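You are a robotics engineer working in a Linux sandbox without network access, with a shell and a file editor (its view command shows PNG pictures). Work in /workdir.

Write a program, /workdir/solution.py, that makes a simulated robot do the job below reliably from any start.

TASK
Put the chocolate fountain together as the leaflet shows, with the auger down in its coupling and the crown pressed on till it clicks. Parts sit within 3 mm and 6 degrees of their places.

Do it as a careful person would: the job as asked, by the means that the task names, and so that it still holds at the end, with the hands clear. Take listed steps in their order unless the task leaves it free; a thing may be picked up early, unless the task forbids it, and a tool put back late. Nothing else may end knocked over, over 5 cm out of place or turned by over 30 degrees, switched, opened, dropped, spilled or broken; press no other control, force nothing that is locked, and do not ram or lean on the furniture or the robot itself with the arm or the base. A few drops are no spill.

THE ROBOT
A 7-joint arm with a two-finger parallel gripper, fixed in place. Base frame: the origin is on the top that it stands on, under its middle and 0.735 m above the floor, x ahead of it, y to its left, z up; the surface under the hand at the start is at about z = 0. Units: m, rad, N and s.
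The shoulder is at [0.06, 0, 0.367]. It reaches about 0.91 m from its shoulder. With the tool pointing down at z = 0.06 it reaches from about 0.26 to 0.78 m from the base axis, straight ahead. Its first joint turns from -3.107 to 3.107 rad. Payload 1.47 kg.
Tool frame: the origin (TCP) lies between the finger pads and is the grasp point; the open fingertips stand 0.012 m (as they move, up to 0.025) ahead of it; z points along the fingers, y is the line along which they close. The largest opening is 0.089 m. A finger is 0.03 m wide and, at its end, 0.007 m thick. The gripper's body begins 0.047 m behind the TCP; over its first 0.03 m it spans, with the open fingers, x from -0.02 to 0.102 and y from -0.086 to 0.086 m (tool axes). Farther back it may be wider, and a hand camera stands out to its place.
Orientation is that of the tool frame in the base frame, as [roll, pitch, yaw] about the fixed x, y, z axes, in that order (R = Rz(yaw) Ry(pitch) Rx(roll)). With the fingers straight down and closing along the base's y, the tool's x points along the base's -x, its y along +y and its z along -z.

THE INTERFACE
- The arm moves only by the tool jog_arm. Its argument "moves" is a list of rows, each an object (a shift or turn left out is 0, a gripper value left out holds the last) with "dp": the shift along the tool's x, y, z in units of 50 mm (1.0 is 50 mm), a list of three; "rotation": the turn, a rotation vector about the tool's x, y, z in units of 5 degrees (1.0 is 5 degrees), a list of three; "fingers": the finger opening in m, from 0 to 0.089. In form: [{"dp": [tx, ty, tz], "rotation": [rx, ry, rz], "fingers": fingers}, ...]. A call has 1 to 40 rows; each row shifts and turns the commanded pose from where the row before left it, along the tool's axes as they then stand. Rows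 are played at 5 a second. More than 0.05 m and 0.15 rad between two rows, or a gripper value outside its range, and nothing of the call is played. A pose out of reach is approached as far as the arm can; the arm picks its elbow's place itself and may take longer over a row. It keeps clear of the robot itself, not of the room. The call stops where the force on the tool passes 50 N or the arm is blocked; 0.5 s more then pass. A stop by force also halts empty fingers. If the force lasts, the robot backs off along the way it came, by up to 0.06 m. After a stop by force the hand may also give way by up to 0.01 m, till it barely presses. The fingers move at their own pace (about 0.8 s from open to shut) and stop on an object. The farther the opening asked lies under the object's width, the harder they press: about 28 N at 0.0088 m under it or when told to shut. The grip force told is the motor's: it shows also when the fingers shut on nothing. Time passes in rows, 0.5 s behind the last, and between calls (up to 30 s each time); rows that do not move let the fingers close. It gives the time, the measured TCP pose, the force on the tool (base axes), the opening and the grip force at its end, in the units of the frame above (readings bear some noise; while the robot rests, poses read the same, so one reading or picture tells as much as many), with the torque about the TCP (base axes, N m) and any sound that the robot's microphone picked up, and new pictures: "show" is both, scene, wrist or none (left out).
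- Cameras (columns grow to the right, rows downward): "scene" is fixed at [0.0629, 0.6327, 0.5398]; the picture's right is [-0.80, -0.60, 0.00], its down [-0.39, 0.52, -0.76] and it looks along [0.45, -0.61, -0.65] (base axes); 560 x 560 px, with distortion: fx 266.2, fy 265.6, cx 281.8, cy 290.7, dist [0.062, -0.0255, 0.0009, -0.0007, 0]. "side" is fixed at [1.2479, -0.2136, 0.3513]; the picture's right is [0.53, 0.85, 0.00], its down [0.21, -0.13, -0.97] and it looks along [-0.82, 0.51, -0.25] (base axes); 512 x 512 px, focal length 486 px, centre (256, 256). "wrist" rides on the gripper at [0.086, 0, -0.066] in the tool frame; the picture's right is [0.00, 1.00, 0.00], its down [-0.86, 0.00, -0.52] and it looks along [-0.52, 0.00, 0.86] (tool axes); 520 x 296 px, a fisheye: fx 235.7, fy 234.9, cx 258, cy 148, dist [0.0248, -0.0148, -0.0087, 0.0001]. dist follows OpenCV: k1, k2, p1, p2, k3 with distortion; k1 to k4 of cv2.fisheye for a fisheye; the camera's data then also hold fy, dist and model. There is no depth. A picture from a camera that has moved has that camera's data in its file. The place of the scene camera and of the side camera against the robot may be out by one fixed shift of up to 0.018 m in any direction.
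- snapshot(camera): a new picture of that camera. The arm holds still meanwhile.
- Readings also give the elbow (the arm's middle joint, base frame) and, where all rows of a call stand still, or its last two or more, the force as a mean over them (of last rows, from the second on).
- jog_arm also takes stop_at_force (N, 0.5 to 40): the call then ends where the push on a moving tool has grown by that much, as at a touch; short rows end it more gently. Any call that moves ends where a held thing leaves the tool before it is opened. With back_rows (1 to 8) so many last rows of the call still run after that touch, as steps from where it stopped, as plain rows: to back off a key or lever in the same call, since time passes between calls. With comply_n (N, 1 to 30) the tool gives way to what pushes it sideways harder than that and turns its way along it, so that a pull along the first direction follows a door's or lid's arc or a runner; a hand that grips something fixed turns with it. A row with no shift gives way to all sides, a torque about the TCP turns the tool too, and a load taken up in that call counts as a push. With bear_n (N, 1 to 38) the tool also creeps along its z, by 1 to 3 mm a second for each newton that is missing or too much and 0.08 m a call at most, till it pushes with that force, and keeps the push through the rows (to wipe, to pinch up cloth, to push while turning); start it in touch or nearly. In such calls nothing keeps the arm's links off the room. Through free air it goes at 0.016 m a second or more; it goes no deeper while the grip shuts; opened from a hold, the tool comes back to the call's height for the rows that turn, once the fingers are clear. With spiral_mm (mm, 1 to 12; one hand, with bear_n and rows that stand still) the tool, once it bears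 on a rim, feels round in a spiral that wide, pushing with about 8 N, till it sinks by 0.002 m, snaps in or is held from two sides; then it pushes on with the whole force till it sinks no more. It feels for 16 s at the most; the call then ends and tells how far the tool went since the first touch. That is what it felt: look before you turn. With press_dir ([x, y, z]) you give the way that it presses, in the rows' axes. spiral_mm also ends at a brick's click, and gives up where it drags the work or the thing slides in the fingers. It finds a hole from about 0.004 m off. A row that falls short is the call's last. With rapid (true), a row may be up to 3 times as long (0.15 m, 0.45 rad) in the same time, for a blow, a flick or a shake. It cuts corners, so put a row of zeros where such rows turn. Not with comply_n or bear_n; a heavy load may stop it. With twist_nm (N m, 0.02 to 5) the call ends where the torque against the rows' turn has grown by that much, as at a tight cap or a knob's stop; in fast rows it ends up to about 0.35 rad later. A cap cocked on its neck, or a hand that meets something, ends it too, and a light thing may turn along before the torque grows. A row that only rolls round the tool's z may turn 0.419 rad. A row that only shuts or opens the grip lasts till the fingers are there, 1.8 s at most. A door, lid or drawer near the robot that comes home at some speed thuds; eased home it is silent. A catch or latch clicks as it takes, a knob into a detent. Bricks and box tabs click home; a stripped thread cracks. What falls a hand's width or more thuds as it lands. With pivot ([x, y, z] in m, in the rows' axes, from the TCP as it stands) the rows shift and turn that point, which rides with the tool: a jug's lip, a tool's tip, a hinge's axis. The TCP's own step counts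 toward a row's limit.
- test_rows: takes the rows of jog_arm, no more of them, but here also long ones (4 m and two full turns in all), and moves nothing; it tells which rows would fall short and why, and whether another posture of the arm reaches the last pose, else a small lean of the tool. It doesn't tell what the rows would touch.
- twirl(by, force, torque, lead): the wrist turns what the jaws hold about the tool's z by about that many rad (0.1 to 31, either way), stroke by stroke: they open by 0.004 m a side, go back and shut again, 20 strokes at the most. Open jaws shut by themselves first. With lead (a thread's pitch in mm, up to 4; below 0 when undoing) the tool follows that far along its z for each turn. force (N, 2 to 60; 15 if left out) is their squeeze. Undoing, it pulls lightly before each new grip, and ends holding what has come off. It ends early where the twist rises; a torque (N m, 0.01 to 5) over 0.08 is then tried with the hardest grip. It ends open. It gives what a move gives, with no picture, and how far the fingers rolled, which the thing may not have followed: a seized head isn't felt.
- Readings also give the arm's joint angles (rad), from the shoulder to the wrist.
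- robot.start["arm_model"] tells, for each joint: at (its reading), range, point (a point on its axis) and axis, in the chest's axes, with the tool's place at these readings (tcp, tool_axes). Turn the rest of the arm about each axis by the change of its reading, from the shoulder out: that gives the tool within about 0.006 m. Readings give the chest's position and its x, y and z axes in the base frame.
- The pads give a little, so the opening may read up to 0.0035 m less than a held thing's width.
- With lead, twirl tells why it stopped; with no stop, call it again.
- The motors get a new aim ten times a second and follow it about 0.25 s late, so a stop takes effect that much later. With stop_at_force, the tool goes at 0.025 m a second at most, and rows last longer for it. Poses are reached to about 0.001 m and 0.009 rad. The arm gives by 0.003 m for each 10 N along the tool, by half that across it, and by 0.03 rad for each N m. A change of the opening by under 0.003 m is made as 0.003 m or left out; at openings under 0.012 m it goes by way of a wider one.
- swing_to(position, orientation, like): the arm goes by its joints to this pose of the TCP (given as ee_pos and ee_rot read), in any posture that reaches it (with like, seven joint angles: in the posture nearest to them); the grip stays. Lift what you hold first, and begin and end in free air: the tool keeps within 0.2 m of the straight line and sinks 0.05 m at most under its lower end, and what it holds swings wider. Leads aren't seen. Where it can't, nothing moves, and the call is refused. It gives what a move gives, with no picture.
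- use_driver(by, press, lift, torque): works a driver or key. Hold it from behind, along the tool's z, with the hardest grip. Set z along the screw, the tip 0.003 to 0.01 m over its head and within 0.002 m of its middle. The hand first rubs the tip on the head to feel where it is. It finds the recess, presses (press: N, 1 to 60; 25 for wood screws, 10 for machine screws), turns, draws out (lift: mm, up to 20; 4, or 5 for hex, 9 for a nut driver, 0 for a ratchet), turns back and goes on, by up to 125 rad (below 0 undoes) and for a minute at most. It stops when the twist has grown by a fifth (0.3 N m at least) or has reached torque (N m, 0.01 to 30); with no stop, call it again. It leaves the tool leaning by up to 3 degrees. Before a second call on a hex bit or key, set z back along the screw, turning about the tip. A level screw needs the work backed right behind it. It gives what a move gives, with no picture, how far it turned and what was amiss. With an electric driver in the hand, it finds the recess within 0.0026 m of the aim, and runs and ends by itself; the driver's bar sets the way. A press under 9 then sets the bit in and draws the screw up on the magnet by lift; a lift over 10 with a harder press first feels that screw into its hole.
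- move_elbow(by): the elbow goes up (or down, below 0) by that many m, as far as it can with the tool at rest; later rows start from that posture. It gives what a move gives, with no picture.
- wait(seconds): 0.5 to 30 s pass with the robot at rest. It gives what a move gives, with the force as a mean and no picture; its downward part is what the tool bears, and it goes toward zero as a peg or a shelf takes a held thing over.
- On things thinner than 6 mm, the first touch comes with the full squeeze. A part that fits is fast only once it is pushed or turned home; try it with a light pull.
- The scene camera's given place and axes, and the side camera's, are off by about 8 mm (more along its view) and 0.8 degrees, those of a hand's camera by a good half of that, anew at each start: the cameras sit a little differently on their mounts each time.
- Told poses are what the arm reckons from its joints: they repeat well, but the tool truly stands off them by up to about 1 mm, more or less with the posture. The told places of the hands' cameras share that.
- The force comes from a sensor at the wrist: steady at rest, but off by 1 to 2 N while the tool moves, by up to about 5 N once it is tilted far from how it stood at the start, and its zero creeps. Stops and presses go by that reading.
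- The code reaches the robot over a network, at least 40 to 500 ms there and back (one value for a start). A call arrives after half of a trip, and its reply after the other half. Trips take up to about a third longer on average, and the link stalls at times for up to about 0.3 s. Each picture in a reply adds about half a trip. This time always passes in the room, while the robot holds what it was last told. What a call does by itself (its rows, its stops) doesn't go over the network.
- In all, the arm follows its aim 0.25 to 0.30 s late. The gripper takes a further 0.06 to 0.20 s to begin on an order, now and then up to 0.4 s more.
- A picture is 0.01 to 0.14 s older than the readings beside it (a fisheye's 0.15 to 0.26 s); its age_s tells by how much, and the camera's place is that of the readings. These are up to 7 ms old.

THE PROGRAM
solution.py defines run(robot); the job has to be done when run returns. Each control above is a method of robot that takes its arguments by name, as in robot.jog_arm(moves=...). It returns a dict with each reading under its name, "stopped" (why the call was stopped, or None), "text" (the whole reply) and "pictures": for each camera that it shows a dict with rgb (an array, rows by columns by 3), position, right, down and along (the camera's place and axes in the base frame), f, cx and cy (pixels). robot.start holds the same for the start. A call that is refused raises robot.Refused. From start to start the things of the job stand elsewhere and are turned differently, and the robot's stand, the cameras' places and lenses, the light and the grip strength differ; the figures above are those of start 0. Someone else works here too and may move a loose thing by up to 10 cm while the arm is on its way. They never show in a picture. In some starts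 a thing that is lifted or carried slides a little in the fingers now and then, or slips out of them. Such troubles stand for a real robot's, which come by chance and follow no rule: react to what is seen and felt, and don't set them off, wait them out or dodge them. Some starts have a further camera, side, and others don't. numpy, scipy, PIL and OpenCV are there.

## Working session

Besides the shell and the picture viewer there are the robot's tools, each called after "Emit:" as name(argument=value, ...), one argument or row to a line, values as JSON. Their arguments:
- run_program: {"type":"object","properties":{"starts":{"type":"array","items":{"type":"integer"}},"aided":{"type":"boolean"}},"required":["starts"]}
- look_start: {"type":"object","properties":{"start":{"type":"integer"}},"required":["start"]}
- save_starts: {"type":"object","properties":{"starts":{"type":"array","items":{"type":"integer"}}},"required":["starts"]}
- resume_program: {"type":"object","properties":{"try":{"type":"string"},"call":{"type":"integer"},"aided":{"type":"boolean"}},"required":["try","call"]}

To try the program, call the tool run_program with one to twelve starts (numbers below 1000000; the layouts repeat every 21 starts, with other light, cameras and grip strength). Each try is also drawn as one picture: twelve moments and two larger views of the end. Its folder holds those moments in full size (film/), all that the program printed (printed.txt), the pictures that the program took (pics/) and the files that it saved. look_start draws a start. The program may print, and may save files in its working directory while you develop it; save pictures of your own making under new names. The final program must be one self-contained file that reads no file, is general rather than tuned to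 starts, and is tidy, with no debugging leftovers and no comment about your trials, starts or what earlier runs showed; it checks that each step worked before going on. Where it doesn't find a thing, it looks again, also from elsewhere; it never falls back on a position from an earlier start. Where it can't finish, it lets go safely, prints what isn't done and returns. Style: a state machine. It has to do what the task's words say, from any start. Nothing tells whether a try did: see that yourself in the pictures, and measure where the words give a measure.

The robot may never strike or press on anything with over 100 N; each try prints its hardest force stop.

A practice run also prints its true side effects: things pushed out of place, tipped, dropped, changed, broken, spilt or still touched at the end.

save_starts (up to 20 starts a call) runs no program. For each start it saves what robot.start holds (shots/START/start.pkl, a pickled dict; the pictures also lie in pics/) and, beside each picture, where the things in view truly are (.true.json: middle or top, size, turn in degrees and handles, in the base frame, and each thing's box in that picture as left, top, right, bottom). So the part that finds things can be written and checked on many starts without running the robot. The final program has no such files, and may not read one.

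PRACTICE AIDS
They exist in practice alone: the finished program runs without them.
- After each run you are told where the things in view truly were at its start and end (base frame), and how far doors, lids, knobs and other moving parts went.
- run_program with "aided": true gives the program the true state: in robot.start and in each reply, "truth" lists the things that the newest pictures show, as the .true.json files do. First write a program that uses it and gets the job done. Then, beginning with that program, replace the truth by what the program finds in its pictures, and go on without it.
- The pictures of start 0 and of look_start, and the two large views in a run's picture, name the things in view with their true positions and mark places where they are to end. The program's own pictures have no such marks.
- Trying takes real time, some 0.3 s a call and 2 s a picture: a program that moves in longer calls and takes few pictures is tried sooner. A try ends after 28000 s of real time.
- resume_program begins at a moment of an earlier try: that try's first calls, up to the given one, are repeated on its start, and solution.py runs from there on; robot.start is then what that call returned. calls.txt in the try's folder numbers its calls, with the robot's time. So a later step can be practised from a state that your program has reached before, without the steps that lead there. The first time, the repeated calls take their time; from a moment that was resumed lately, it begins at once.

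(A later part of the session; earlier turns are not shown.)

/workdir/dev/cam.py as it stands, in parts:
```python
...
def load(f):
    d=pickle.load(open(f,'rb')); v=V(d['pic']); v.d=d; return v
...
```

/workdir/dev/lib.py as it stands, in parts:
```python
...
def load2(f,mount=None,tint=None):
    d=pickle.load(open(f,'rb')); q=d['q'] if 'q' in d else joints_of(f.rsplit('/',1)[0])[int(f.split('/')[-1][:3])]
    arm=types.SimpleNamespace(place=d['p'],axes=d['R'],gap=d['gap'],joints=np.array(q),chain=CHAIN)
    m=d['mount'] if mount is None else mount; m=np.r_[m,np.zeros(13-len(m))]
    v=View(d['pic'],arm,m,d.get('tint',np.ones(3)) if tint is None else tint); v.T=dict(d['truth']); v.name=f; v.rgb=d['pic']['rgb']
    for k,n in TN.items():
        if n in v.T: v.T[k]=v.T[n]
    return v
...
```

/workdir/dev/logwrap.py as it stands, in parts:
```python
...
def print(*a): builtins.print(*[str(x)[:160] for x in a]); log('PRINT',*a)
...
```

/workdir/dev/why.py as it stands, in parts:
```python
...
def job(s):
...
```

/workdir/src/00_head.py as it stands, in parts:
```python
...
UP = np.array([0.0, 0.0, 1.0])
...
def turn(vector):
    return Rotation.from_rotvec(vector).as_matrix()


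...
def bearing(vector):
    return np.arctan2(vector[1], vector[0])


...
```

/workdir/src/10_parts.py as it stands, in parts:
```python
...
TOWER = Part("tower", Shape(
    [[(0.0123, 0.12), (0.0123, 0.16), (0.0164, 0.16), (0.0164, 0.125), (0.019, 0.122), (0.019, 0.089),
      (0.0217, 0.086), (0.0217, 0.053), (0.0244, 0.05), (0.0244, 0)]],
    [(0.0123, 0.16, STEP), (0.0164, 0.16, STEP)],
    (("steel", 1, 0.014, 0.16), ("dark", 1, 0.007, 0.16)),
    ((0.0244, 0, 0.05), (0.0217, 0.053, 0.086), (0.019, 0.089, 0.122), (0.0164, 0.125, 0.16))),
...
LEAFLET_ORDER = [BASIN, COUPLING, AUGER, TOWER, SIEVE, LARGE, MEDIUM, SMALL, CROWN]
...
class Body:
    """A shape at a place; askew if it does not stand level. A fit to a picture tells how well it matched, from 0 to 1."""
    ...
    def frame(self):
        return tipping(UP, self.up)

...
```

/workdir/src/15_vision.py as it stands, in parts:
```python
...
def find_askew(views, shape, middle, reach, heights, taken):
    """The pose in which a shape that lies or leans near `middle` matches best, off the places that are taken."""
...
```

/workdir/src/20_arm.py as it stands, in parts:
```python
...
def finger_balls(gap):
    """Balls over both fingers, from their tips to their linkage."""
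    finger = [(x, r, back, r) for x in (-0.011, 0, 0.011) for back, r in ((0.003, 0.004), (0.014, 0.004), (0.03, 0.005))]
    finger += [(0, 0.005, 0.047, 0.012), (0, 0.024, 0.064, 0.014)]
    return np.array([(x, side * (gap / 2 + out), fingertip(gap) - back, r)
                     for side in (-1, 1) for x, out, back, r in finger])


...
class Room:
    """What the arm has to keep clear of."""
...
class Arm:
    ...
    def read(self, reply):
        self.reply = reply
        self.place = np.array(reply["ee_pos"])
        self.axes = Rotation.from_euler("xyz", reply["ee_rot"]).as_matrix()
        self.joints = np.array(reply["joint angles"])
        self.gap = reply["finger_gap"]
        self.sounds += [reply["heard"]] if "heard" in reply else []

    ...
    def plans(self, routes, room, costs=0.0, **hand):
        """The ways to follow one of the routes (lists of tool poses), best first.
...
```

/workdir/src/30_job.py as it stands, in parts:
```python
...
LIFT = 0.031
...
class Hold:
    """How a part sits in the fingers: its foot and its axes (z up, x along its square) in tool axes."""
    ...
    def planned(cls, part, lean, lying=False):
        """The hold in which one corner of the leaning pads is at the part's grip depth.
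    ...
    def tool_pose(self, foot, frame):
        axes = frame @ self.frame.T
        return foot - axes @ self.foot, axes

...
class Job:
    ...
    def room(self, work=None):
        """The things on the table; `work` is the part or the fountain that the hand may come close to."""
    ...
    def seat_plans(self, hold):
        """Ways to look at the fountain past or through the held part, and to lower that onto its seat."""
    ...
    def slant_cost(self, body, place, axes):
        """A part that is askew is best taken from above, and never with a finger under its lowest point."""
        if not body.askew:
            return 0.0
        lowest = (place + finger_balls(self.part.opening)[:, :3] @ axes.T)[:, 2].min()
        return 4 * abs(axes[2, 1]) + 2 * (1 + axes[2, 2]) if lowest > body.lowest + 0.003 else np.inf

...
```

Emit:
run_program(
  starts=[50,51,52,53,54,55],
  aided=true,
)

```text
start 50: the program ran to its end; ended at 738 s after 345 calls; force stops 0; side effects: none; picture: runs/020_start50/film.png
truly, at the start (base frame, m): chocolate fountain base middle [0.46, 0.26, 0.05], turned 0.0 degrees; fountain basin middle [0.116, 0.3, 0.023], turned 2.0 degrees; drive coupling middle [0.237, 0.225, 0.017], turned -137.0 degrees; auger middle [0.269, 0.28, 0.071], turned 2.0 degrees; fountain tower middle [0.266, 0.359, 0.084], turned 2.0 degrees; lump sieve middle [0.736, 0.208, 0.017], turned -1.0 degrees; large tier middle [0.657, 0.327, 0.019], turned -1.0 degrees; medium tier middle [0.807, 0.335, 0.019], turned -1.0 degrees; small tier middle [0.63, 0.202, 0.019], turned -1.0 degrees; fountain crown middle [0.833, 0.234, 0.019], turned 169.0 degrees
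truly, at the end (base frame, m): chocolate fountain base middle [0.46, 0.26, 0.05], turned 0.0 degrees; fountain basin middle [0.461, 0.26, 0.094], turned -76.0 degrees; drive coupling middle [0.46, 0.26, 0.1], turned -180.0 degrees; auger middle [0.46, 0.26, 0.168], turned 3.0 degrees; fountain tower middle [0.65, 0.254, 0.029], turned 97.0 degrees; lump sieve middle [0.742, 0.198, 0.017], turned -7.0 degrees; large tier middle [0.657, 0.327, 0.019], turned -1.0 degrees; medium tier middle [0.807, 0.335, 0.019], turned -1.0 degrees; small tier middle [0.63, 0.202, 0.019], turned -1.0 degrees; fountain crown middle [0.833, 0.234, 0.019], turned 169.0 degrees; tier tray middle [0.731, 0.276, 0.006], turned -1.0 degrees; chocolate fountain leaflet middle [0.445, 0.546, 0.133], turned 2.0 degrees
truly, parts that move: kitchen tap lever turns from 0 (shut) to 40 (open) degrees: -0 at the start, -0 to -0 on the way, -0 at the end; kitchen tap spout turns from 0 (shut) to 60 (open) degrees: 0 at the start, 0 to 0 on the way, 0 at the end
carry, basin: a swing was stopped: DROPPED
carry, tower: a swing was stopped: DROPPED
grasp, tower: the arm has no posture for it
grasp, tower: the arm has no posture for it
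grasp, tower: the arm has no posture for it
grasp, tower: the arm has no posture for it
grasp, tower: the arm has no posture for it
grasp, tower: the arm has no posture for it
grasp, tower: the arm has no posture for it
grasp, tower: the arm has no posture for it
Not done: the tower is not fitted, the lump sieve is not fitted, the large tier is not fitted, the medium tier is not fitted, the small tier is not fitted, the crown is n

start 51: the program ran to its end; ended at 2140 s after 734 calls; force stops 0; side effects: none; picture: runs/020_start51/film.png
truly, at the start (base frame, m): chocolate fountain base middle [0.495, 0.198, 0.05], turned -135.0 degrees; fountain basin middle [0.756, 0.392, 0.023], turned -135.0 degrees; drive coupling middle [0.634, 0.361, 0.017], turned -79.0 degrees; auger middle [0.631, 0.303, 0.071], turned -135.0 degrees; fountain tower middle [0.687, 0.246, 0.084], turned -135.0 degrees; lump sieve middle [0.271, 0.032, 0.017], turned -135.0 degrees; large tier middle [0.412, 0.006, 0.019], turned -135.0 degrees; medium tier middle [0.313, -0.108, 0.019], turned -135.0 degrees; small tier middle [0.341, 0.112, 0.019], turned -135.0 degrees; fountain crown middle [0.197, -0.039, 0.019], turned -135.0 degrees; chocolate fountain leaflet middle [0.683, -0.015, 0.133], turned -131.0 degrees; plug middle [0.549, -0.436, 0.191], turned 45.0 degrees; tier tray middle [0.323, -0.012, 0.006], turned -135.0 degrees; kitchen tap spout middle [0.829, -0.226, 0.448], turned to 0.0 degrees (shut 0.0, open 60.0); kitchen tap lever middle [0.882, -0.143, 0.247], turned to -0.0 degrees (shut 0.0, open 40.0)
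truly, at the end (base frame, m): chocolate fountain base middle [0.495, 0.198, 0.05], turned -135.0 degrees; fountain basin middle [0.495, 0.198, 0.094], turned 120.0 degrees; drive coupling middle [0.495, 0.198, 0.1], turned -134.0 degrees; auger middle [0.495, 0.198, 0.168], turned -134.0 degrees; fountain tower middle [0.342, 0.227, 0.022], turned -111.0 degrees; lump sieve middle [0.271, 0.032, 0.017], turned -135.0 degrees; large tier middle [0.412, 0.006, 0.019], turned -135.0 degrees; medium tier middle [0.313, -0.108, 0.019], turned -135.0 degrees; small tier middle [0.341, 0.112, 0.019], turned -135.0 degrees; fountain crown middle [0.197, -0.039, 0.019], turned -135.0 degrees; tier tray middle [0.323, -0.012, 0.006], turned -135.0 degrees; chocolate fountain leaflet middle [0.683, -0.015, 0.133], turned -131.0 degrees
truly, parts that move: kitchen tap spout turns from 0 (shut) to 60 (open) degrees: 0 at the start, 0 to 0 on the way, 0 at the end; kitchen tap lever turns from 0 (shut) to 40 (open) degrees: -0 at the start, -0 to -0 on the way, -0 at the end
carry, tower: a swing was stopped: DROPPED
grasp, tower: the arm has no posture for it
search, tower: it is not to be seen
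search, tower: it is not to be seen
search, tower: it is not to be seen
search, tower: it is not to be seen
search, tower: it is not to be seen
search, tower: it is not to be seen
search, tower: it is not to be seen
search, tower: it is not to be seen
Not done: the tower is not fitted, the lump sieve is not fitted, the large tier is not fitted, the medium tier is not fitted, the small tier is not fitted, the crown is n

start 52: the program ran to its end; ended at 993 s after 429 calls; force stops 0; side effects: none; picture: runs/020_start52/film.png
truly, at the start (base frame, m): chocolate fountain base middle [0.41, 0.26, 0.05], turned 0.0 degrees; fountain basin middle [0.088, 0.307, 0.023], turned 0.0 degrees; drive coupling middle [0.226, 0.175, 0.017], turned 100.0 degrees; auger middle [0.24, 0.282, 0.071], turned 0.0 degrees; fountain tower middle [0.24, 0.362, 0.084], turned 0.0 degrees; lump sieve middle [0.686, 0.219, 0.017], turned 0.0 degrees; large tier middle [0.605, 0.337, 0.019], turned 0.0 degrees; medium tier middle [0.755, 0.347, 0.019], turned 0.0 degrees; small tier middle [0.58, 0.212, 0.019], turned 0.0 degrees; fountain crown middle [0.788, 0.217, 0.019], turned 0.0 degrees; basin tray middle [0.14, 0.287, 0.008], turned 0.0 degrees; chocolate fountain leaflet middle [0.404, 0.542, 0.133], turned 4.0 degrees
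truly, at the end (base frame, m): chocolate fountain base middle [0.41, 0.26, 0.05], turned 0.0 degrees; fountain basin middle [0.41, 0.26, 0.094], turned -52.0 degrees; drive coupling middle [0.41, 0.26, 0.1], turned 90.0 degrees; auger middle [0.233, 0.321, 0.017], turned -115.0 degrees; fountain tower middle [0.396, 0.305, 0.123], turned -15.0 degrees; lump sieve middle [0.686, 0.219, 0.017], turned 0.0 degrees; large tier middle [0.605, 0.337, 0.019], turned 0.0 degrees; medium tier middle [0.755, 0.347, 0.019], turned 0.0 degrees; small tier middle [0.58, 0.212, 0.019], turned 0.0 degrees; fountain crown middle [0.788, 0.217, 0.019], turned 0.0 degrees; chocolate fountain leaflet middle [0.404, 0.547, 0.133], turned 4.0 degrees; basin tray middle [0.14, 0.287, 0.008], turned 0.0 degrees; tier tray middle [0.68, 0.287, 0.006], turned 0.0 degrees; kitchen tap lever middle [0.378, 0.775, 0.247], turned to -0.0 degrees (shut 0.0, open 40.0)
truly, parts that move: kitchen tap lever turns from 0 (shut) to 40 (open) degrees: -0 at the start, -0 to -0 on the way, -0 at the end; kitchen tap spout turns from 0 (shut) to 60 (open) degrees: 0 at the start, 0 to 0 on the way, 0 at the end
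carry, basin: a swing was stopped: DROPPED
carry, tower: a swing was stopped: DROPPED
search, tower: it is not to be seen
grasp, tower: the arm has no posture for it
grasp, tower: the arm has no posture for it
search, tower: it is not to be seen
grasp, tower: the arm has no posture for it
grasp, tower: the arm has no posture for it
^^^^^
  File "solution.py", line 1619, in review
    body = self.make_out(views, self.axis, 0.09, (0.07, part.entry + 0.02))
  File "solution.py", line 1148, in make_out
    body = find_askew(views, part.shape, body.centre, 0.03, heights, taken)
  File "solution.py", line 580, in find_askew
    guesses = sorted(askew_candidates(views, shape, middle, reach, heights), key=lambda body: -body.match)
  File "solution.py", line 562, in askew_candidates
    cell = np.unravel_index(score.argmax(), cells)
                            ~~~~~~~~~~~~^^
ValueError: attempt to get argmax of an empty sequence

start 53: the program ran to its end; ended at 786 s after 310 calls; force stops 0; side effects: none; picture: runs/020_start53/film.png
truly, at the start (base frame, m): chocolate fountain base middle [0.509, -0.141, 0.05], turned -45.0 degrees; fountain basin middle [0.315, 0.119, 0.023], turned -45.0 degrees; drive coupling middle [0.275, -0.005, 0.017], turned 16.0 degrees; auger middle [0.404, -0.006, 0.071], turned -45.0 degrees; fountain tower middle [0.461, 0.051, 0.084], turned -45.0 degrees; lump sieve middle [0.675, -0.366, 0.017], turned -45.0 degrees; large tier middle [0.701, -0.225, 0.019], turned -45.0 degrees; medium tier middle [0.815, -0.324, 0.019], turned -45.0 degrees; small tier middle [0.595, -0.296, 0.019], turned -45.0 degrees; fountain crown middle [0.746, -0.439, 0.019], turned -45.0 degrees
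truly, at the end (base frame, m): chocolate fountain base middle [0.509, -0.141, 0.05], turned -45.0 degrees; fountain basin middle [0.509, -0.141, 0.094], turned -87.0 degrees; drive coupling middle [0.509, -0.141, 0.1], turned -45.0 degrees; auger middle [0.509, -0.141, 0.168], turned -45.0 degrees; fountain tower middle [0.455, 0.201, 0.024], turned 10.0 degrees; lump sieve middle [0.675, -0.366, 0.017], turned -45.0 degrees; large tier middle [0.701, -0.225, 0.019], turned -45.0 degrees; medium tier middle [0.815, -0.324, 0.019], turned -45.0 degrees; small tier middle [0.595, -0.296, 0.019], turned -45.0 degrees; fountain crown middle [0.746, -0.439, 0.019], turned -45.0 degrees; basin tray middle [0.337, 0.069, 0.008], turned -45.0 degrees; chocolate fountain leaflet middle [0.708, 0.044, 0.133], turned -45.0 degrees; kitchen tap lever middle [0.85, 0.246, 0.247], turned to -0.0 degrees (shut 0.0, open 40.0)
truly, parts that move: kitchen tap spout turns from 0 (shut) to 60 (open) degrees: 0 at the start, 0 to 0 on the way, 0 at the end; kitchen tap lever turns from 0 (shut) to 40 (open) degrees: -0 at the start, -0 to -0 on the way, -0 at the end
carry, basin: a swing was stopped: DROPPED
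grasp, tower: it is not where it was
grasp, tower: the arm has no posture for it
grasp, tower: the arm has no posture for it
grasp, tower: the arm has no posture for it
grasp, tower: the arm has no posture for it
grasp, tower: the arm has no posture for it
grasp, tower: the arm has no posture for it
grasp, tower: the arm has no posture for it
grasp, tower: the arm has no posture for it
Not done: the tower is not fitted, the lump sieve is not fitted, the large tier is not fitted, the medium tier is not fitted, the small tier is not fitted, the crown is n

start 54: the program ran to its end; ended at 677 s after 314 calls; force stops 0; side effects: none; picture: runs/020_start54/film.png
truly, at the start (base frame, m): chocolate fountain base middle [0.49, -0.21, 0.05], turned -180.0 degrees; fountain basin middle [0.812, -0.257, 0.023], turned 180.0 degrees; drive coupling middle [0.697, -0.22, 0.017], turned -138.0 degrees; auger middle [0.66, -0.232, 0.071], turned 180.0 degrees; fountain tower middle [0.66, -0.312, 0.084], turned 180.0 degrees; lump sieve middle [0.214, -0.169, 0.017], turned 180.0 degrees; large tier middle [0.295, -0.287, 0.019], turned 180.0 degrees; medium tier middle [0.145, -0.297, 0.019], turned -180.0 degrees; small tier middle [0.32, -0.162, 0.019], turned -180.0 degrees; fountain crown middle [0.112, -0.167, 0.019], turned -180.0 degrees; chocolate fountain leaflet middle [0.468, -0.485, 0.133], turned -178.0 degrees; tier tray middle [0.22, -0.237, 0.006], turned -180.0 degrees; basin tray middle [0.76, -0.237, 0.008], turned 180.0 degrees
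truly, at the end (base frame, m): chocolate fountain base middle [0.49, -0.21, 0.05], turned -180.0 degrees; fountain basin middle [0.49, -0.21, 0.094], turned 74.0 degrees; drive coupling middle [0.49, -0.21, 0.1], turned 180.0 degrees; auger middle [0.49, -0.21, 0.168], turned 180.0 degrees; fountain tower middle [0.486, -0.261, 0.124], turned 139.0 degrees; lump sieve middle [0.214, -0.169, 0.017], turned 180.0 degrees; large tier middle [0.295, -0.287, 0.019], turned 180.0 degrees; medium tier middle [0.145, -0.297, 0.019], turned -180.0 degrees; small tier middle [0.32, -0.162, 0.019], turned -180.0 degrees; fountain crown middle [0.112, -0.167, 0.019], turned -180.0 degrees; chocolate fountain leaflet middle [0.468, -0.485, 0.133], turned -178.0 degrees; basin tray middle [0.76, -0.237, 0.008], turned -180.0 degrees; tier tray middle [0.22, -0.237, 0.006], turned -180.0 degrees
carry, tower: a swing was stopped: DROPPED
grasp, tower: the arm has no posture for it
grasp, tower: the arm has no posture for it
grasp, tower: the arm has no posture for it
grasp, tower: the arm has no posture for it
grasp, tower: the arm has no posture for it
grasp, tower: the arm has no posture for it
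grasp, tower: the arm has no posture for it
grasp, tower: the arm has no posture for it
Not done: the tower is not fitted, the lump sieve is not fitted, the large tier is not fitted, the medium tier is not fitted, the small tier is not fitted, the crown is n

start 55: the program ran to its end; ended at 827 s after 387 calls; force stops 0; side effects: none; picture: runs/020_start55/film.png
truly, at the start (base frame, m): chocolate fountain base middle [0.49, -0.21, 0.05], turned -180.0 degrees; fountain basin middle [0.812, -0.257, 0.023], turned 180.0 degrees; drive coupling middle [0.718, -0.149, 0.017], turned 66.0 degrees; auger middle [0.66, -0.232, 0.071], turned 180.0 degrees; fountain tower middle [0.66, -0.312, 0.084], turned 180.0 degrees; lump sieve middle [0.214, -0.169, 0.017], turned 180.0 degrees; large tier middle [0.295, -0.287, 0.019], turned 180.0 degrees; medium tier middle [0.145, -0.297, 0.019], turned -180.0 degrees; small tier middle [0.32, -0.162, 0.019], turned -180.0 degrees; fountain crown middle [0.112, -0.167, 0.019], turned -180.0 degrees; chocolate fountain leaflet middle [0.45, -0.489, 0.133], turned -176.0 degrees; tier tray middle [0.22, -0.237, 0.006], turned -180.0 degrees; plug middle [0.08, -0.696, 0.191], turned 0.0 degrees; kitchen tap spout middle [0.427, -0.746, 0.448], turned to 0.0 degrees (shut 0.0, open 60.0)
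truly, at the end (base frame, m): chocolate fountain base middle [0.49, -0.21, 0.05], turned 180.0 degrees; fountain basin middle [0.49, -0.21, 0.094], turned 75.0 degrees; drive coupling middle [0.49, -0.21, 0.1], turned 2.0 degrees; auger middle [0.49, -0.21, 0.168], turned -178.0 degrees; fountain tower middle [0.804, -0.286, 0.026], turned 110.0 degrees; lump sieve middle [0.214, -0.169, 0.017], turned 180.0 degrees; large tier middle [0.295, -0.287, 0.019], turned 180.0 degrees; medium tier middle [0.145, -0.297, 0.019], turned 180.0 degrees; small tier middle [0.32, -0.162, 0.019], turned 180.0 degrees; fountain crown middle [0.112, -0.167, 0.019], turned 180.0 degrees; basin tray middle [0.76, -0.237, 0.008], turned -180.0 degrees; chocolate fountain leaflet middle [0.45, -0.49, 0.133], turned -176.0 degrees
truly, parts that move: kitchen tap spout turns from 0 (shut) to 60 (open) degrees: 0 at the start, 0 to 0 on the way, 0 at the end
carry, basin: a swing was stopped: DROPPED
carry, tower: a swing was stopped: DROPPED
grasp, tower: the arm has no posture for it
grasp, tower: the arm has no posture for it
grasp, tower: the arm has no posture for it
grasp, tower: the arm has no posture for it
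grasp, tower: the arm has no posture for it
grasp, tower: the arm has no posture for it
grasp, tower: the arm has no posture for it
grasp, tower: the arm has no posture for it
Not done: the tower is not fitted, the lump sieve is not fitted, the large tier is not fitted, the medium tier is not fitted, the small tier is not fitted, the crown is n
```

```bash
cd /workdir; for s in 50 51 52 53 54 55; do echo "== $s"; grep -E "EVENT DROP|ERR (search|review)|EVENT moved (tower|auger)" runs/020_start$s/log.txt | cut -c1-170 | head -7; done
```

```text
== 50
EVENT DROP basin mid 0.88 from [402.1, 307.6, 182.7] axis [460.0, 260.4] -> [0.386, 0.381, 0.034] 14
  ERR review basin axis [0.1, -0.6] seen [16.8, -73.5, -11.0] tilt 0/14 m 0.00 False foot [-74.0, 121.0, -11.0] tilt 14
  ERR search basin axis [0.1, -0.6] seen [0.3, -0.2, 0.7] tilt 14/14 m 0.87 True
EVENT DROP tower late 1.00 from [489.5, 225.1, 265.8] axis [460.5, 260.1] -> [0.65, 0.254, 0.029] 90
  ERR review tower axis [1.2, -0.8] seen [-159.9, -29.1, 55.0] tilt 0/90 m 0.00 False foot [190.0, -6.0, -6.0] tilt 90
  ERR search tower axis [1.2, -0.8] seen [0.1, -0.0, -0.2] tilt 88/90 m 0.59 True
  ERR search tower axis [1.2, -0.8] seen [0.2, 0.2, -0.5] tilt 88/90 m 0.64 True
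== 51
EVENT DROP tower late 1.00 from [456.9, 209.2, 264.4] axis [495.7, 198.2] -> [0.342, 0.227, 0.022] 94
  ERR review tower axis [-0.4, 0.5] seen [114.5, -17.6, 62.0] tilt 0/94 m 0.00 False foot [-153.0, 29.0, -18.0] tilt 94
  ERR search tower axis [-0.4, 0.5] seen [58.6, -209.9, 51.1] tilt 49/94 m 0.52 True
  ERR search tower axis [-0.4, 0.5]
  ERR review tower axis [-0.4, 0.8] foot [-153.0, 29.0, -18.0] tilt 94
  ERR search tower axis [-0.4, 0.8]
  ERR review tower axis [0.3, 0.9] foot [-153.0, 29.0, -18.0] tilt 94
== 52
EVENT DROP basin late 1.00 from [394.7, 268.3, 128.0] axis [409.6, 261.1] -> [0.352, 0.375, 0.041] 23
  ERR review basin axis [-0.4, 1.4] seen [42.7, -106.6, -18.0] tilt 0/23 m 0.00 False foot [-58.0, 115.0, -14.0] tilt 23
  ERR search basin axis [-0.4, 1.4] seen [-0.9, 2.0, 0.2] tilt 22/23 m 0.81 True
EVENT moved auger 184 295.9 [0.41, 0.26, 0.168] [0.233, 0.321, 0.017] 3.0 -115.0 88 tcp [0.4343, 0.2829, 0.4801]
EVENT DROP tower mid 0.87 from [415.9, 268.6, 323.3] axis [409.1, 261.0] -> [0.45, 0.327, 0.136] 68
  ERR review tower axis [-0.5, -0.2] seen [-33.9, -58.4, -52.0] tilt 0/68 m 0.00 False foot [40.0, 67.0, 79.0] tilt 68
  ERR search tower axis [-0.5, -0.2]
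== 53
EVENT moved tower 48 111.2 [0.461, 0.051, 0.084] [0.455, 0.2, 0.024] -45.0 10.0 95 tcp [0.5021, -0.0704, 0.2496]
EVENT DROP basin mid 0.86 from [498.9, -66.6, 218.6] axis [508.7, -142.0] -> [0.5, -0.042, 0.064] 40
  ERR review basin axis [0.0, 0.3] seen [-29.2, -54.1, -24.0] tilt 0/29 m 0.00 False foot [19.0, 128.0, -27.0] tilt 29
  ERR search basin axis [0.0, 0.3] seen [0.5, 0.3, -0.6] tilt 29/29 m 0.76 True
  ERR search tower axis [-0.4, 0.1] seen [-0.3, -0.8, 1.1] tilt 96/95 m 0.74 True
  ERR search tower axis [-0.4, 0.1] seen [-0.1, -1.0, 0.9] tilt 96/95 m 0.71 True
  ERR search tower axis [-0.4, 0.1] seen [-0.3, -0.6, 0.6] tilt 95/95 m 0.68 True
== 54
EVENT moved auger 64 137.8 [0.66, -0.232, 0.071] [0.657, -0.234, 0.071] -180.0 -180.0 3 tcp [0.6963, -0.2177, 0.0456]
EVENT DROP tower early 0.70 from [548.7, -216.8, 253.1] axis [489.9, -210.1] -> [0.486, -0.261, 0.124] 74
  ERR review tower axis [-1.2, 0.9] seen [0.6, -0.1, 0.4] tilt 74/74 m 0.58 True foot [-4.0, -51.0, 69.0] tilt 74
  ERR review tower axis [-1.4, 0.5] seen [0.5, 0.2, 1.9] tilt 73/74 m 0.59 True foot [-4.0, -51.0, 69.0] tilt 74
  ERR review tower axis [-0.3, -0.1] seen [0.2, 0.2, 1.0] tilt 73/74 m 0.60 True foot [-4.0, -51.0, 69.0] tilt 74
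  ERR review tower axis [-0.3, 0.2] seen [0.3, 0.2, 1.1] tilt 73/74 m 0.58 True foot [-4.0, -51.0, 69.0] tilt 74
  ERR review tower axis [-0.1, -0.5] seen [0.1, 0.2, 1.2] tilt 72/74 m 0.59 True foot [-4.0, -51.0, 69.0] tilt 74
== 55
EVENT DROP basin late 1.00 from [487.7, -221.8, 128.2] axis [490.3, -210.2] -> [0.452, -0.257, 0.094] 25
  ERR review basin axis [0.5, -0.2] seen [51.6, 104.3, -20.0] tilt 0/25 m 0.00 False foot [-54.0, -116.0, -16.0] tilt 25
  ERR search basin axis [0.5, -0.2] seen [-0.4, 0.2, 0.4] tilt 25/25 m 0.86 True
EVENT DROP tower late 1.00 from [504.5, -176.8, 263.1] axis [490.3, -210.6] -> [0.804, -0.286, 0.026] 94
  ERR review tower axis [0.9, 0.2] seen [-299.2, 107.9, 58.0] tilt 0/94 m 0.00 False foot [314.0, -76.0, -14.0] tilt 94
  ERR search tower axis [0.9, 0.2] seen [0.7, -0.1, 0.8] tilt 93/94 m 0.71 True
  ERR search tower axis [0.9, 0.2] seen [0.5, -0.3, 1.8] tilt 93/94 m 0.72 True
```

```bash
cd /workdir; cat dev/feas2.py; for s in 50 51 53 54 55; do ls runs/020_start$s | grep -E "(search|review)_tower" | head -12 | tr '\n' ' '; echo; done
```

```text
exec(open('dev/why.py').read().split("if __name__")[0])
for s in map(int,sys.argv[1:]):
    J=job(s); a=J.arm; row=[]; t0=time.time()
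    def to(plans,room):
        for k,p in enumerate(plans[:8]):
            try: w=a.way_to(p.joints,room)
            except NoWay: continue
            qs=[a.joints]+w; c=a.clearance(np.vstack([np.linspace(x,y,20) for x,y in zip(qs,qs[1:])]),room).min()
            a.joints=p.joints; return p,'%s%d:%.0f'%('!%d '%k if k else '',len(w),1000*c)
        return None,'FAIL'
    def jog(pl,ax):
        tcp,tool,_,_=a.chain.forward(a.joints)
        for x in np.linspace(tcp[0],pl,4)[1:]: q,g=a.chain.solve(x[None],ax[None],a.joints[None]); a.joints=q[0]
        return '' if g[0] else 'SHORT'
    for n,p in P.items():
        b=J.loose[p.name]; a.gap=p.opening; o=J.grasp_plans(b)
        pl,m=to([x[0] for x in o],J.room())
        if pl is None: row.append(n+' FAIL'); del J.loose[p.name]; J.fitted+=1; continue
        h=next(h for x,h in o if x is pl); m+=jog(*pl.route[1]); J.hold=h; a.load=h.balls(); a.gap=p.width
        sh=J.way_clear_of_plate(b.foot) if p.shape.height<PLATE[0,2] and plate_gap(at_height(b.foot,0.08))<p.shape.radius+0.008 else 0*UP
        m+=jog(pl.route[1][0]+0.031*UP+sh,pl.route[1][1])
        sp,m2=to(J.seat_plans(h),J.room('fountain')); row.append('%s %s>%s'%(n[:3],m,m2))
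        if sp: jog(sp.route[-1][0]+(-0.06*sp.route[-1][1][:,2] if n in('sieve','large','medium','small') else (p.depth+.03)*UP),sp.route[-1][1])
        J.hold=None; a.load=NO_LOAD; del J.loose[p.name]; J.fitted+=1
    print(s,'%.0fs'%(time.time()-t0),'|'.join(row),flush=True)
186_review_tower.pkl 190_review_tower.pkl 193_review_tower.pkl 197_review_tower.pkl 200_search_tower.pkl 204_search_tower.pkl 207_search_tower.pkl 213_search_tower.pkl 219_search_tower.pkl 222_search_tower.pkl 225_search_tower.pkl 229_search_tower.pkl 
144_review_tower.pkl 148_review_tower.pkl 151_review_tower.pkl 156_review_tower.pkl 159_search_tower.pkl 162_search_tower.pkl 165_search_tower.pkl 168_search_tower.pkl 174_search_tower.pkl 177_search_tower.pkl 180_search_tower.pkl 185_search_tower.pkl 
172_search_tower.pkl 175_search_tower.pkl 178_search_tower.pkl 181_search_tower.pkl 187_search_tower.pkl 190_search_tower.pkl 194_search_tower.pkl 197_search_tower.pkl 203_search_tower.pkl 206_search_tower.pkl 210_search_tower.pkl 213_search_tower.pkl 
146_review_tower.pkl 150_review_tower.pkl 153_review_tower.pkl 158_review_tower.pkl 165_review_tower.pkl 169_review_tower.pkl 172_review_tower.pkl 177_review_tower.pkl 183_review_tower.pkl 187_review_tower.pkl 190_review_tower.pkl 196_review_tower.pkl 
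201_review_tower.pkl 205_review_tower.pkl 208_review_tower.pkl 214_review_tower.pkl 217_search_tower.pkl 221_search_tower.pkl 224_search_tower.pkl 227_search_tower.pkl 230_search_tower.pkl 234_search_tower.pkl 239_search_tower.pkl 242_search_tower.pkl 
```

```bash
cd /workdir; sed -n 1,25p dev/why.py; cat > dev/z5.py <<'E'
exec(open('/workdir/dev/why.py').read().split("if __name__")[0])
for r,a,b in [(50,207,213),(53,178,181),(54,153,158),(55,224,227)]:
    vs=[load2(glob.glob(f'/workdir/runs/020_start{r}/{n}_*.pkl')[0]) for n in (a,b)]
    c=np.array(vs[1].T['tower']['centre'])
    fn=f'/tmp/tw{r}.p'
    try: foot,up=pickle.load(open(fn,'rb'))
    except Exception:
        body=find_askew(vs,TOWER.shape,c,0.02,(0,0.02) if c[2]<0.08 else (0.07,0.11),[]); foot,up=body.foot,body.up; pickle.dump((foot,up),open(fn,'wb'))
    body=Body(TOWER.shape,foot,up,askew=True)
    J=job(r%21); J.fitted=3
    for p in LEAFLET_ORDER[:3]: del J.loose[p.name]
    J.loose['tower']=body; J.arm.gap=0.05
    print(r,'top',body.top,'up',body.up,'low %.4f'%body.lowest,'axis',J.axis)
    for lean in (62,70,78,86):
        h=Hold.planned(TOWER,np.radians(lean),True); on=J.seat_plans(h)
        place,axes=h.tool_pose(body.foot,body.frame@turn(bearing(body.up)*UP))
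        route=[(place-0.07*axes[:,2],axes),(place,axes),(place+LIFT*UP,axes)]
        pl=J.arm.plans([route],J.room(),0.0,gap=0.05,at_work=True)
        pl2=J.arm.plans([route],Room([],[]),0.0,gap=0.05,at_work=True)
        print('   ',lean,'onward',len(on),on and round(on[0].cost,1),'slant',J.slant_cost(body,place,axes),'z',axes[:,2],'plans',len(pl),len(pl2),'lowf %.4f'%(place + finger_balls(0.05)[:, :3] @ axes.T)[:, 2].min())
E
OMP_NUM_THREADS=1 python dev/z5.py
```

```text
exec(open('dev/lib.py').read())
import json
NAMES={'chocolate fountain base':'base','fountain basin':'basin','drive coupling':'coupling','auger':'auger','fountain tower':'tower','lump sieve':'sieve','large tier':'large','medium tier':'medium','small tier':'small','fountain crown':'crown'}
class Fake:
    Refused=KeyError
    def __init__(s,st): s.start=st
def job(s):
    T={}
    for f in glob.glob(f'shots/{s}/pics/*.true.json')+glob.glob(f'shots/{s}/*.true.json')+glob.glob(f'shots/{s+21}/pics/*.true.json')+glob.glob(f'shots/{s+21}/*.true.json'):
        j=json.load(open(f)); j=j if isinstance(j,list) else j.get('things',j)
        for t in j:
            if t['name'] in NAMES: T.setdefault(NAMES[t['name']],t)
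    J=Job(Fake(pickle.load(open(f'shots/{s}/start.pkl','rb')))); ft=lambda n:np.array([*T[n]['centre'][:2],T[n]['foot_top_z'][0]])
    J.axis=ft('base'); J.shaft_turn=np.radians(T['base']['yaw']); back=level(J.shaft_turn+np.pi/2); J.leaflet=(J.axis+0.175*back,back)
    J.loose={p.name:Body(p.shape,ft(n)) for n,p in P.items() if n in T}
    J.arm.joints=np.array([0,0,0,1.8,0,1.2,0.])
    return J
def comps(self, joints, room, gap=None, load=None, at_work=False):
        tcp, tool, points, axes = self.chain.forward(joints)
        links, link_radii = self.chain.link_balls(tool, points, axes)
        balls = np.vstack([HAND_BALLS, finger_balls(gap or self.gap), self.load if load is None else load])
        hand = tcp[:, None] + balls[:, :3] @ tool.transpose(0, 2, 1)
        lifted = len(HAND_BALLS) if at_work else len(balls)
        gaps = dict(link=room.gaps(links) - link_radii, linkz=links[..., 2] - link_radii,
                linkself=post_gaps(links[:, :3], ROBOT_POSTS) - link_radii[:3],
50 top [0.57 0.24 0.03] up [-0.99 -0.14  0.03] low 0.0016 axis [0.46 0.26 0.  ]
    62 onward 0 [] slant 0.20266188082337186 z [ 0.43  0.06 -0.9 ] plans 0 2 lowf 0.0240
    70 onward 0 [] slant 0.09806320469848492 z [ 0.31  0.04 -0.95] plans 0 3 lowf 0.0238
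    78 onward 0 [] slant 0.03048356487310263 z [ 0.17  0.03 -0.98] plans 0 3 lowf 0.0267
    86 onward 0 [] slant 0.0012383221657255798 z [ 0.03  0.01 -1.  ] plans 0 3 lowf 0.0304
53 top [0.43 0.28 0.02] up [-0.28  0.95 -0.1 ] low 0.0007 axis [ 0.51 -0.14  0.  ]
    62 onward 0 [] slant 0.3372404680487746 z [ 0.16 -0.53 -0.83] plans 0 3 lowf 0.0102
    70 onward 0 [] slant 0.19874404411062654 z [ 0.12 -0.42 -0.9 ] plans 0 3 lowf 0.0099
    78 onward 0 [] slant 0.09530701845558312 z [ 0.09 -0.29 -0.95] plans 0 3 lowf 0.0128
    86 onward 0 [] slant 0.02894267513014761 z [ 0.05 -0.16 -0.99] plans 0 3 lowf 0.0165
54 top [ 0.43 -0.31  0.15] up [-0.76 -0.58  0.3 ] low 0.0782 axis [ 0.49 -0.21  0.  ]
    62 onward 0 [] slant 0.03492936702785508 z [ 0.15  0.11 -0.98] plans 3 3 lowf 0.1406
    70 onward 0 [] slant 0.0022596960690689396 z [ 0.04  0.03 -1.  ] plans 3 3 lowf 0.1406
    78 onward 0 [] slant 0.00847376773038332 z [-0.07 -0.06 -1.  ] plans 3 3 lowf 0.1415
    86 onward 0 [] slant 0.05345063217531286 z [-0.18 -0.14 -0.97] plans 3 3 lowf 0.1419
55 top [ 0.78 -0.36  0.06] up [ 0.01 -1.    0.07] low 0.0274 axis [ 0.49 -0.21  0.  ]
    62 onward 0 [] slant 0.17452164283172317 z [-0.    0.41 -0.91] plans 0 0 lowf 0.0549
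    70 onward 0 [] slant 0.07857074540219096 z [-0.    0.28 -0.96] plans 0 0 lowf 0.0547
    78 onward 0 [] slant 0.020018282820022222 z [-0.    0.14 -0.99] plans 0 0 lowf 0.0577
    86 onward 0 [] slant 3.912166939576343e-06 z [-0.  0. -1.] plans 0 0 lowf 0.0613
```

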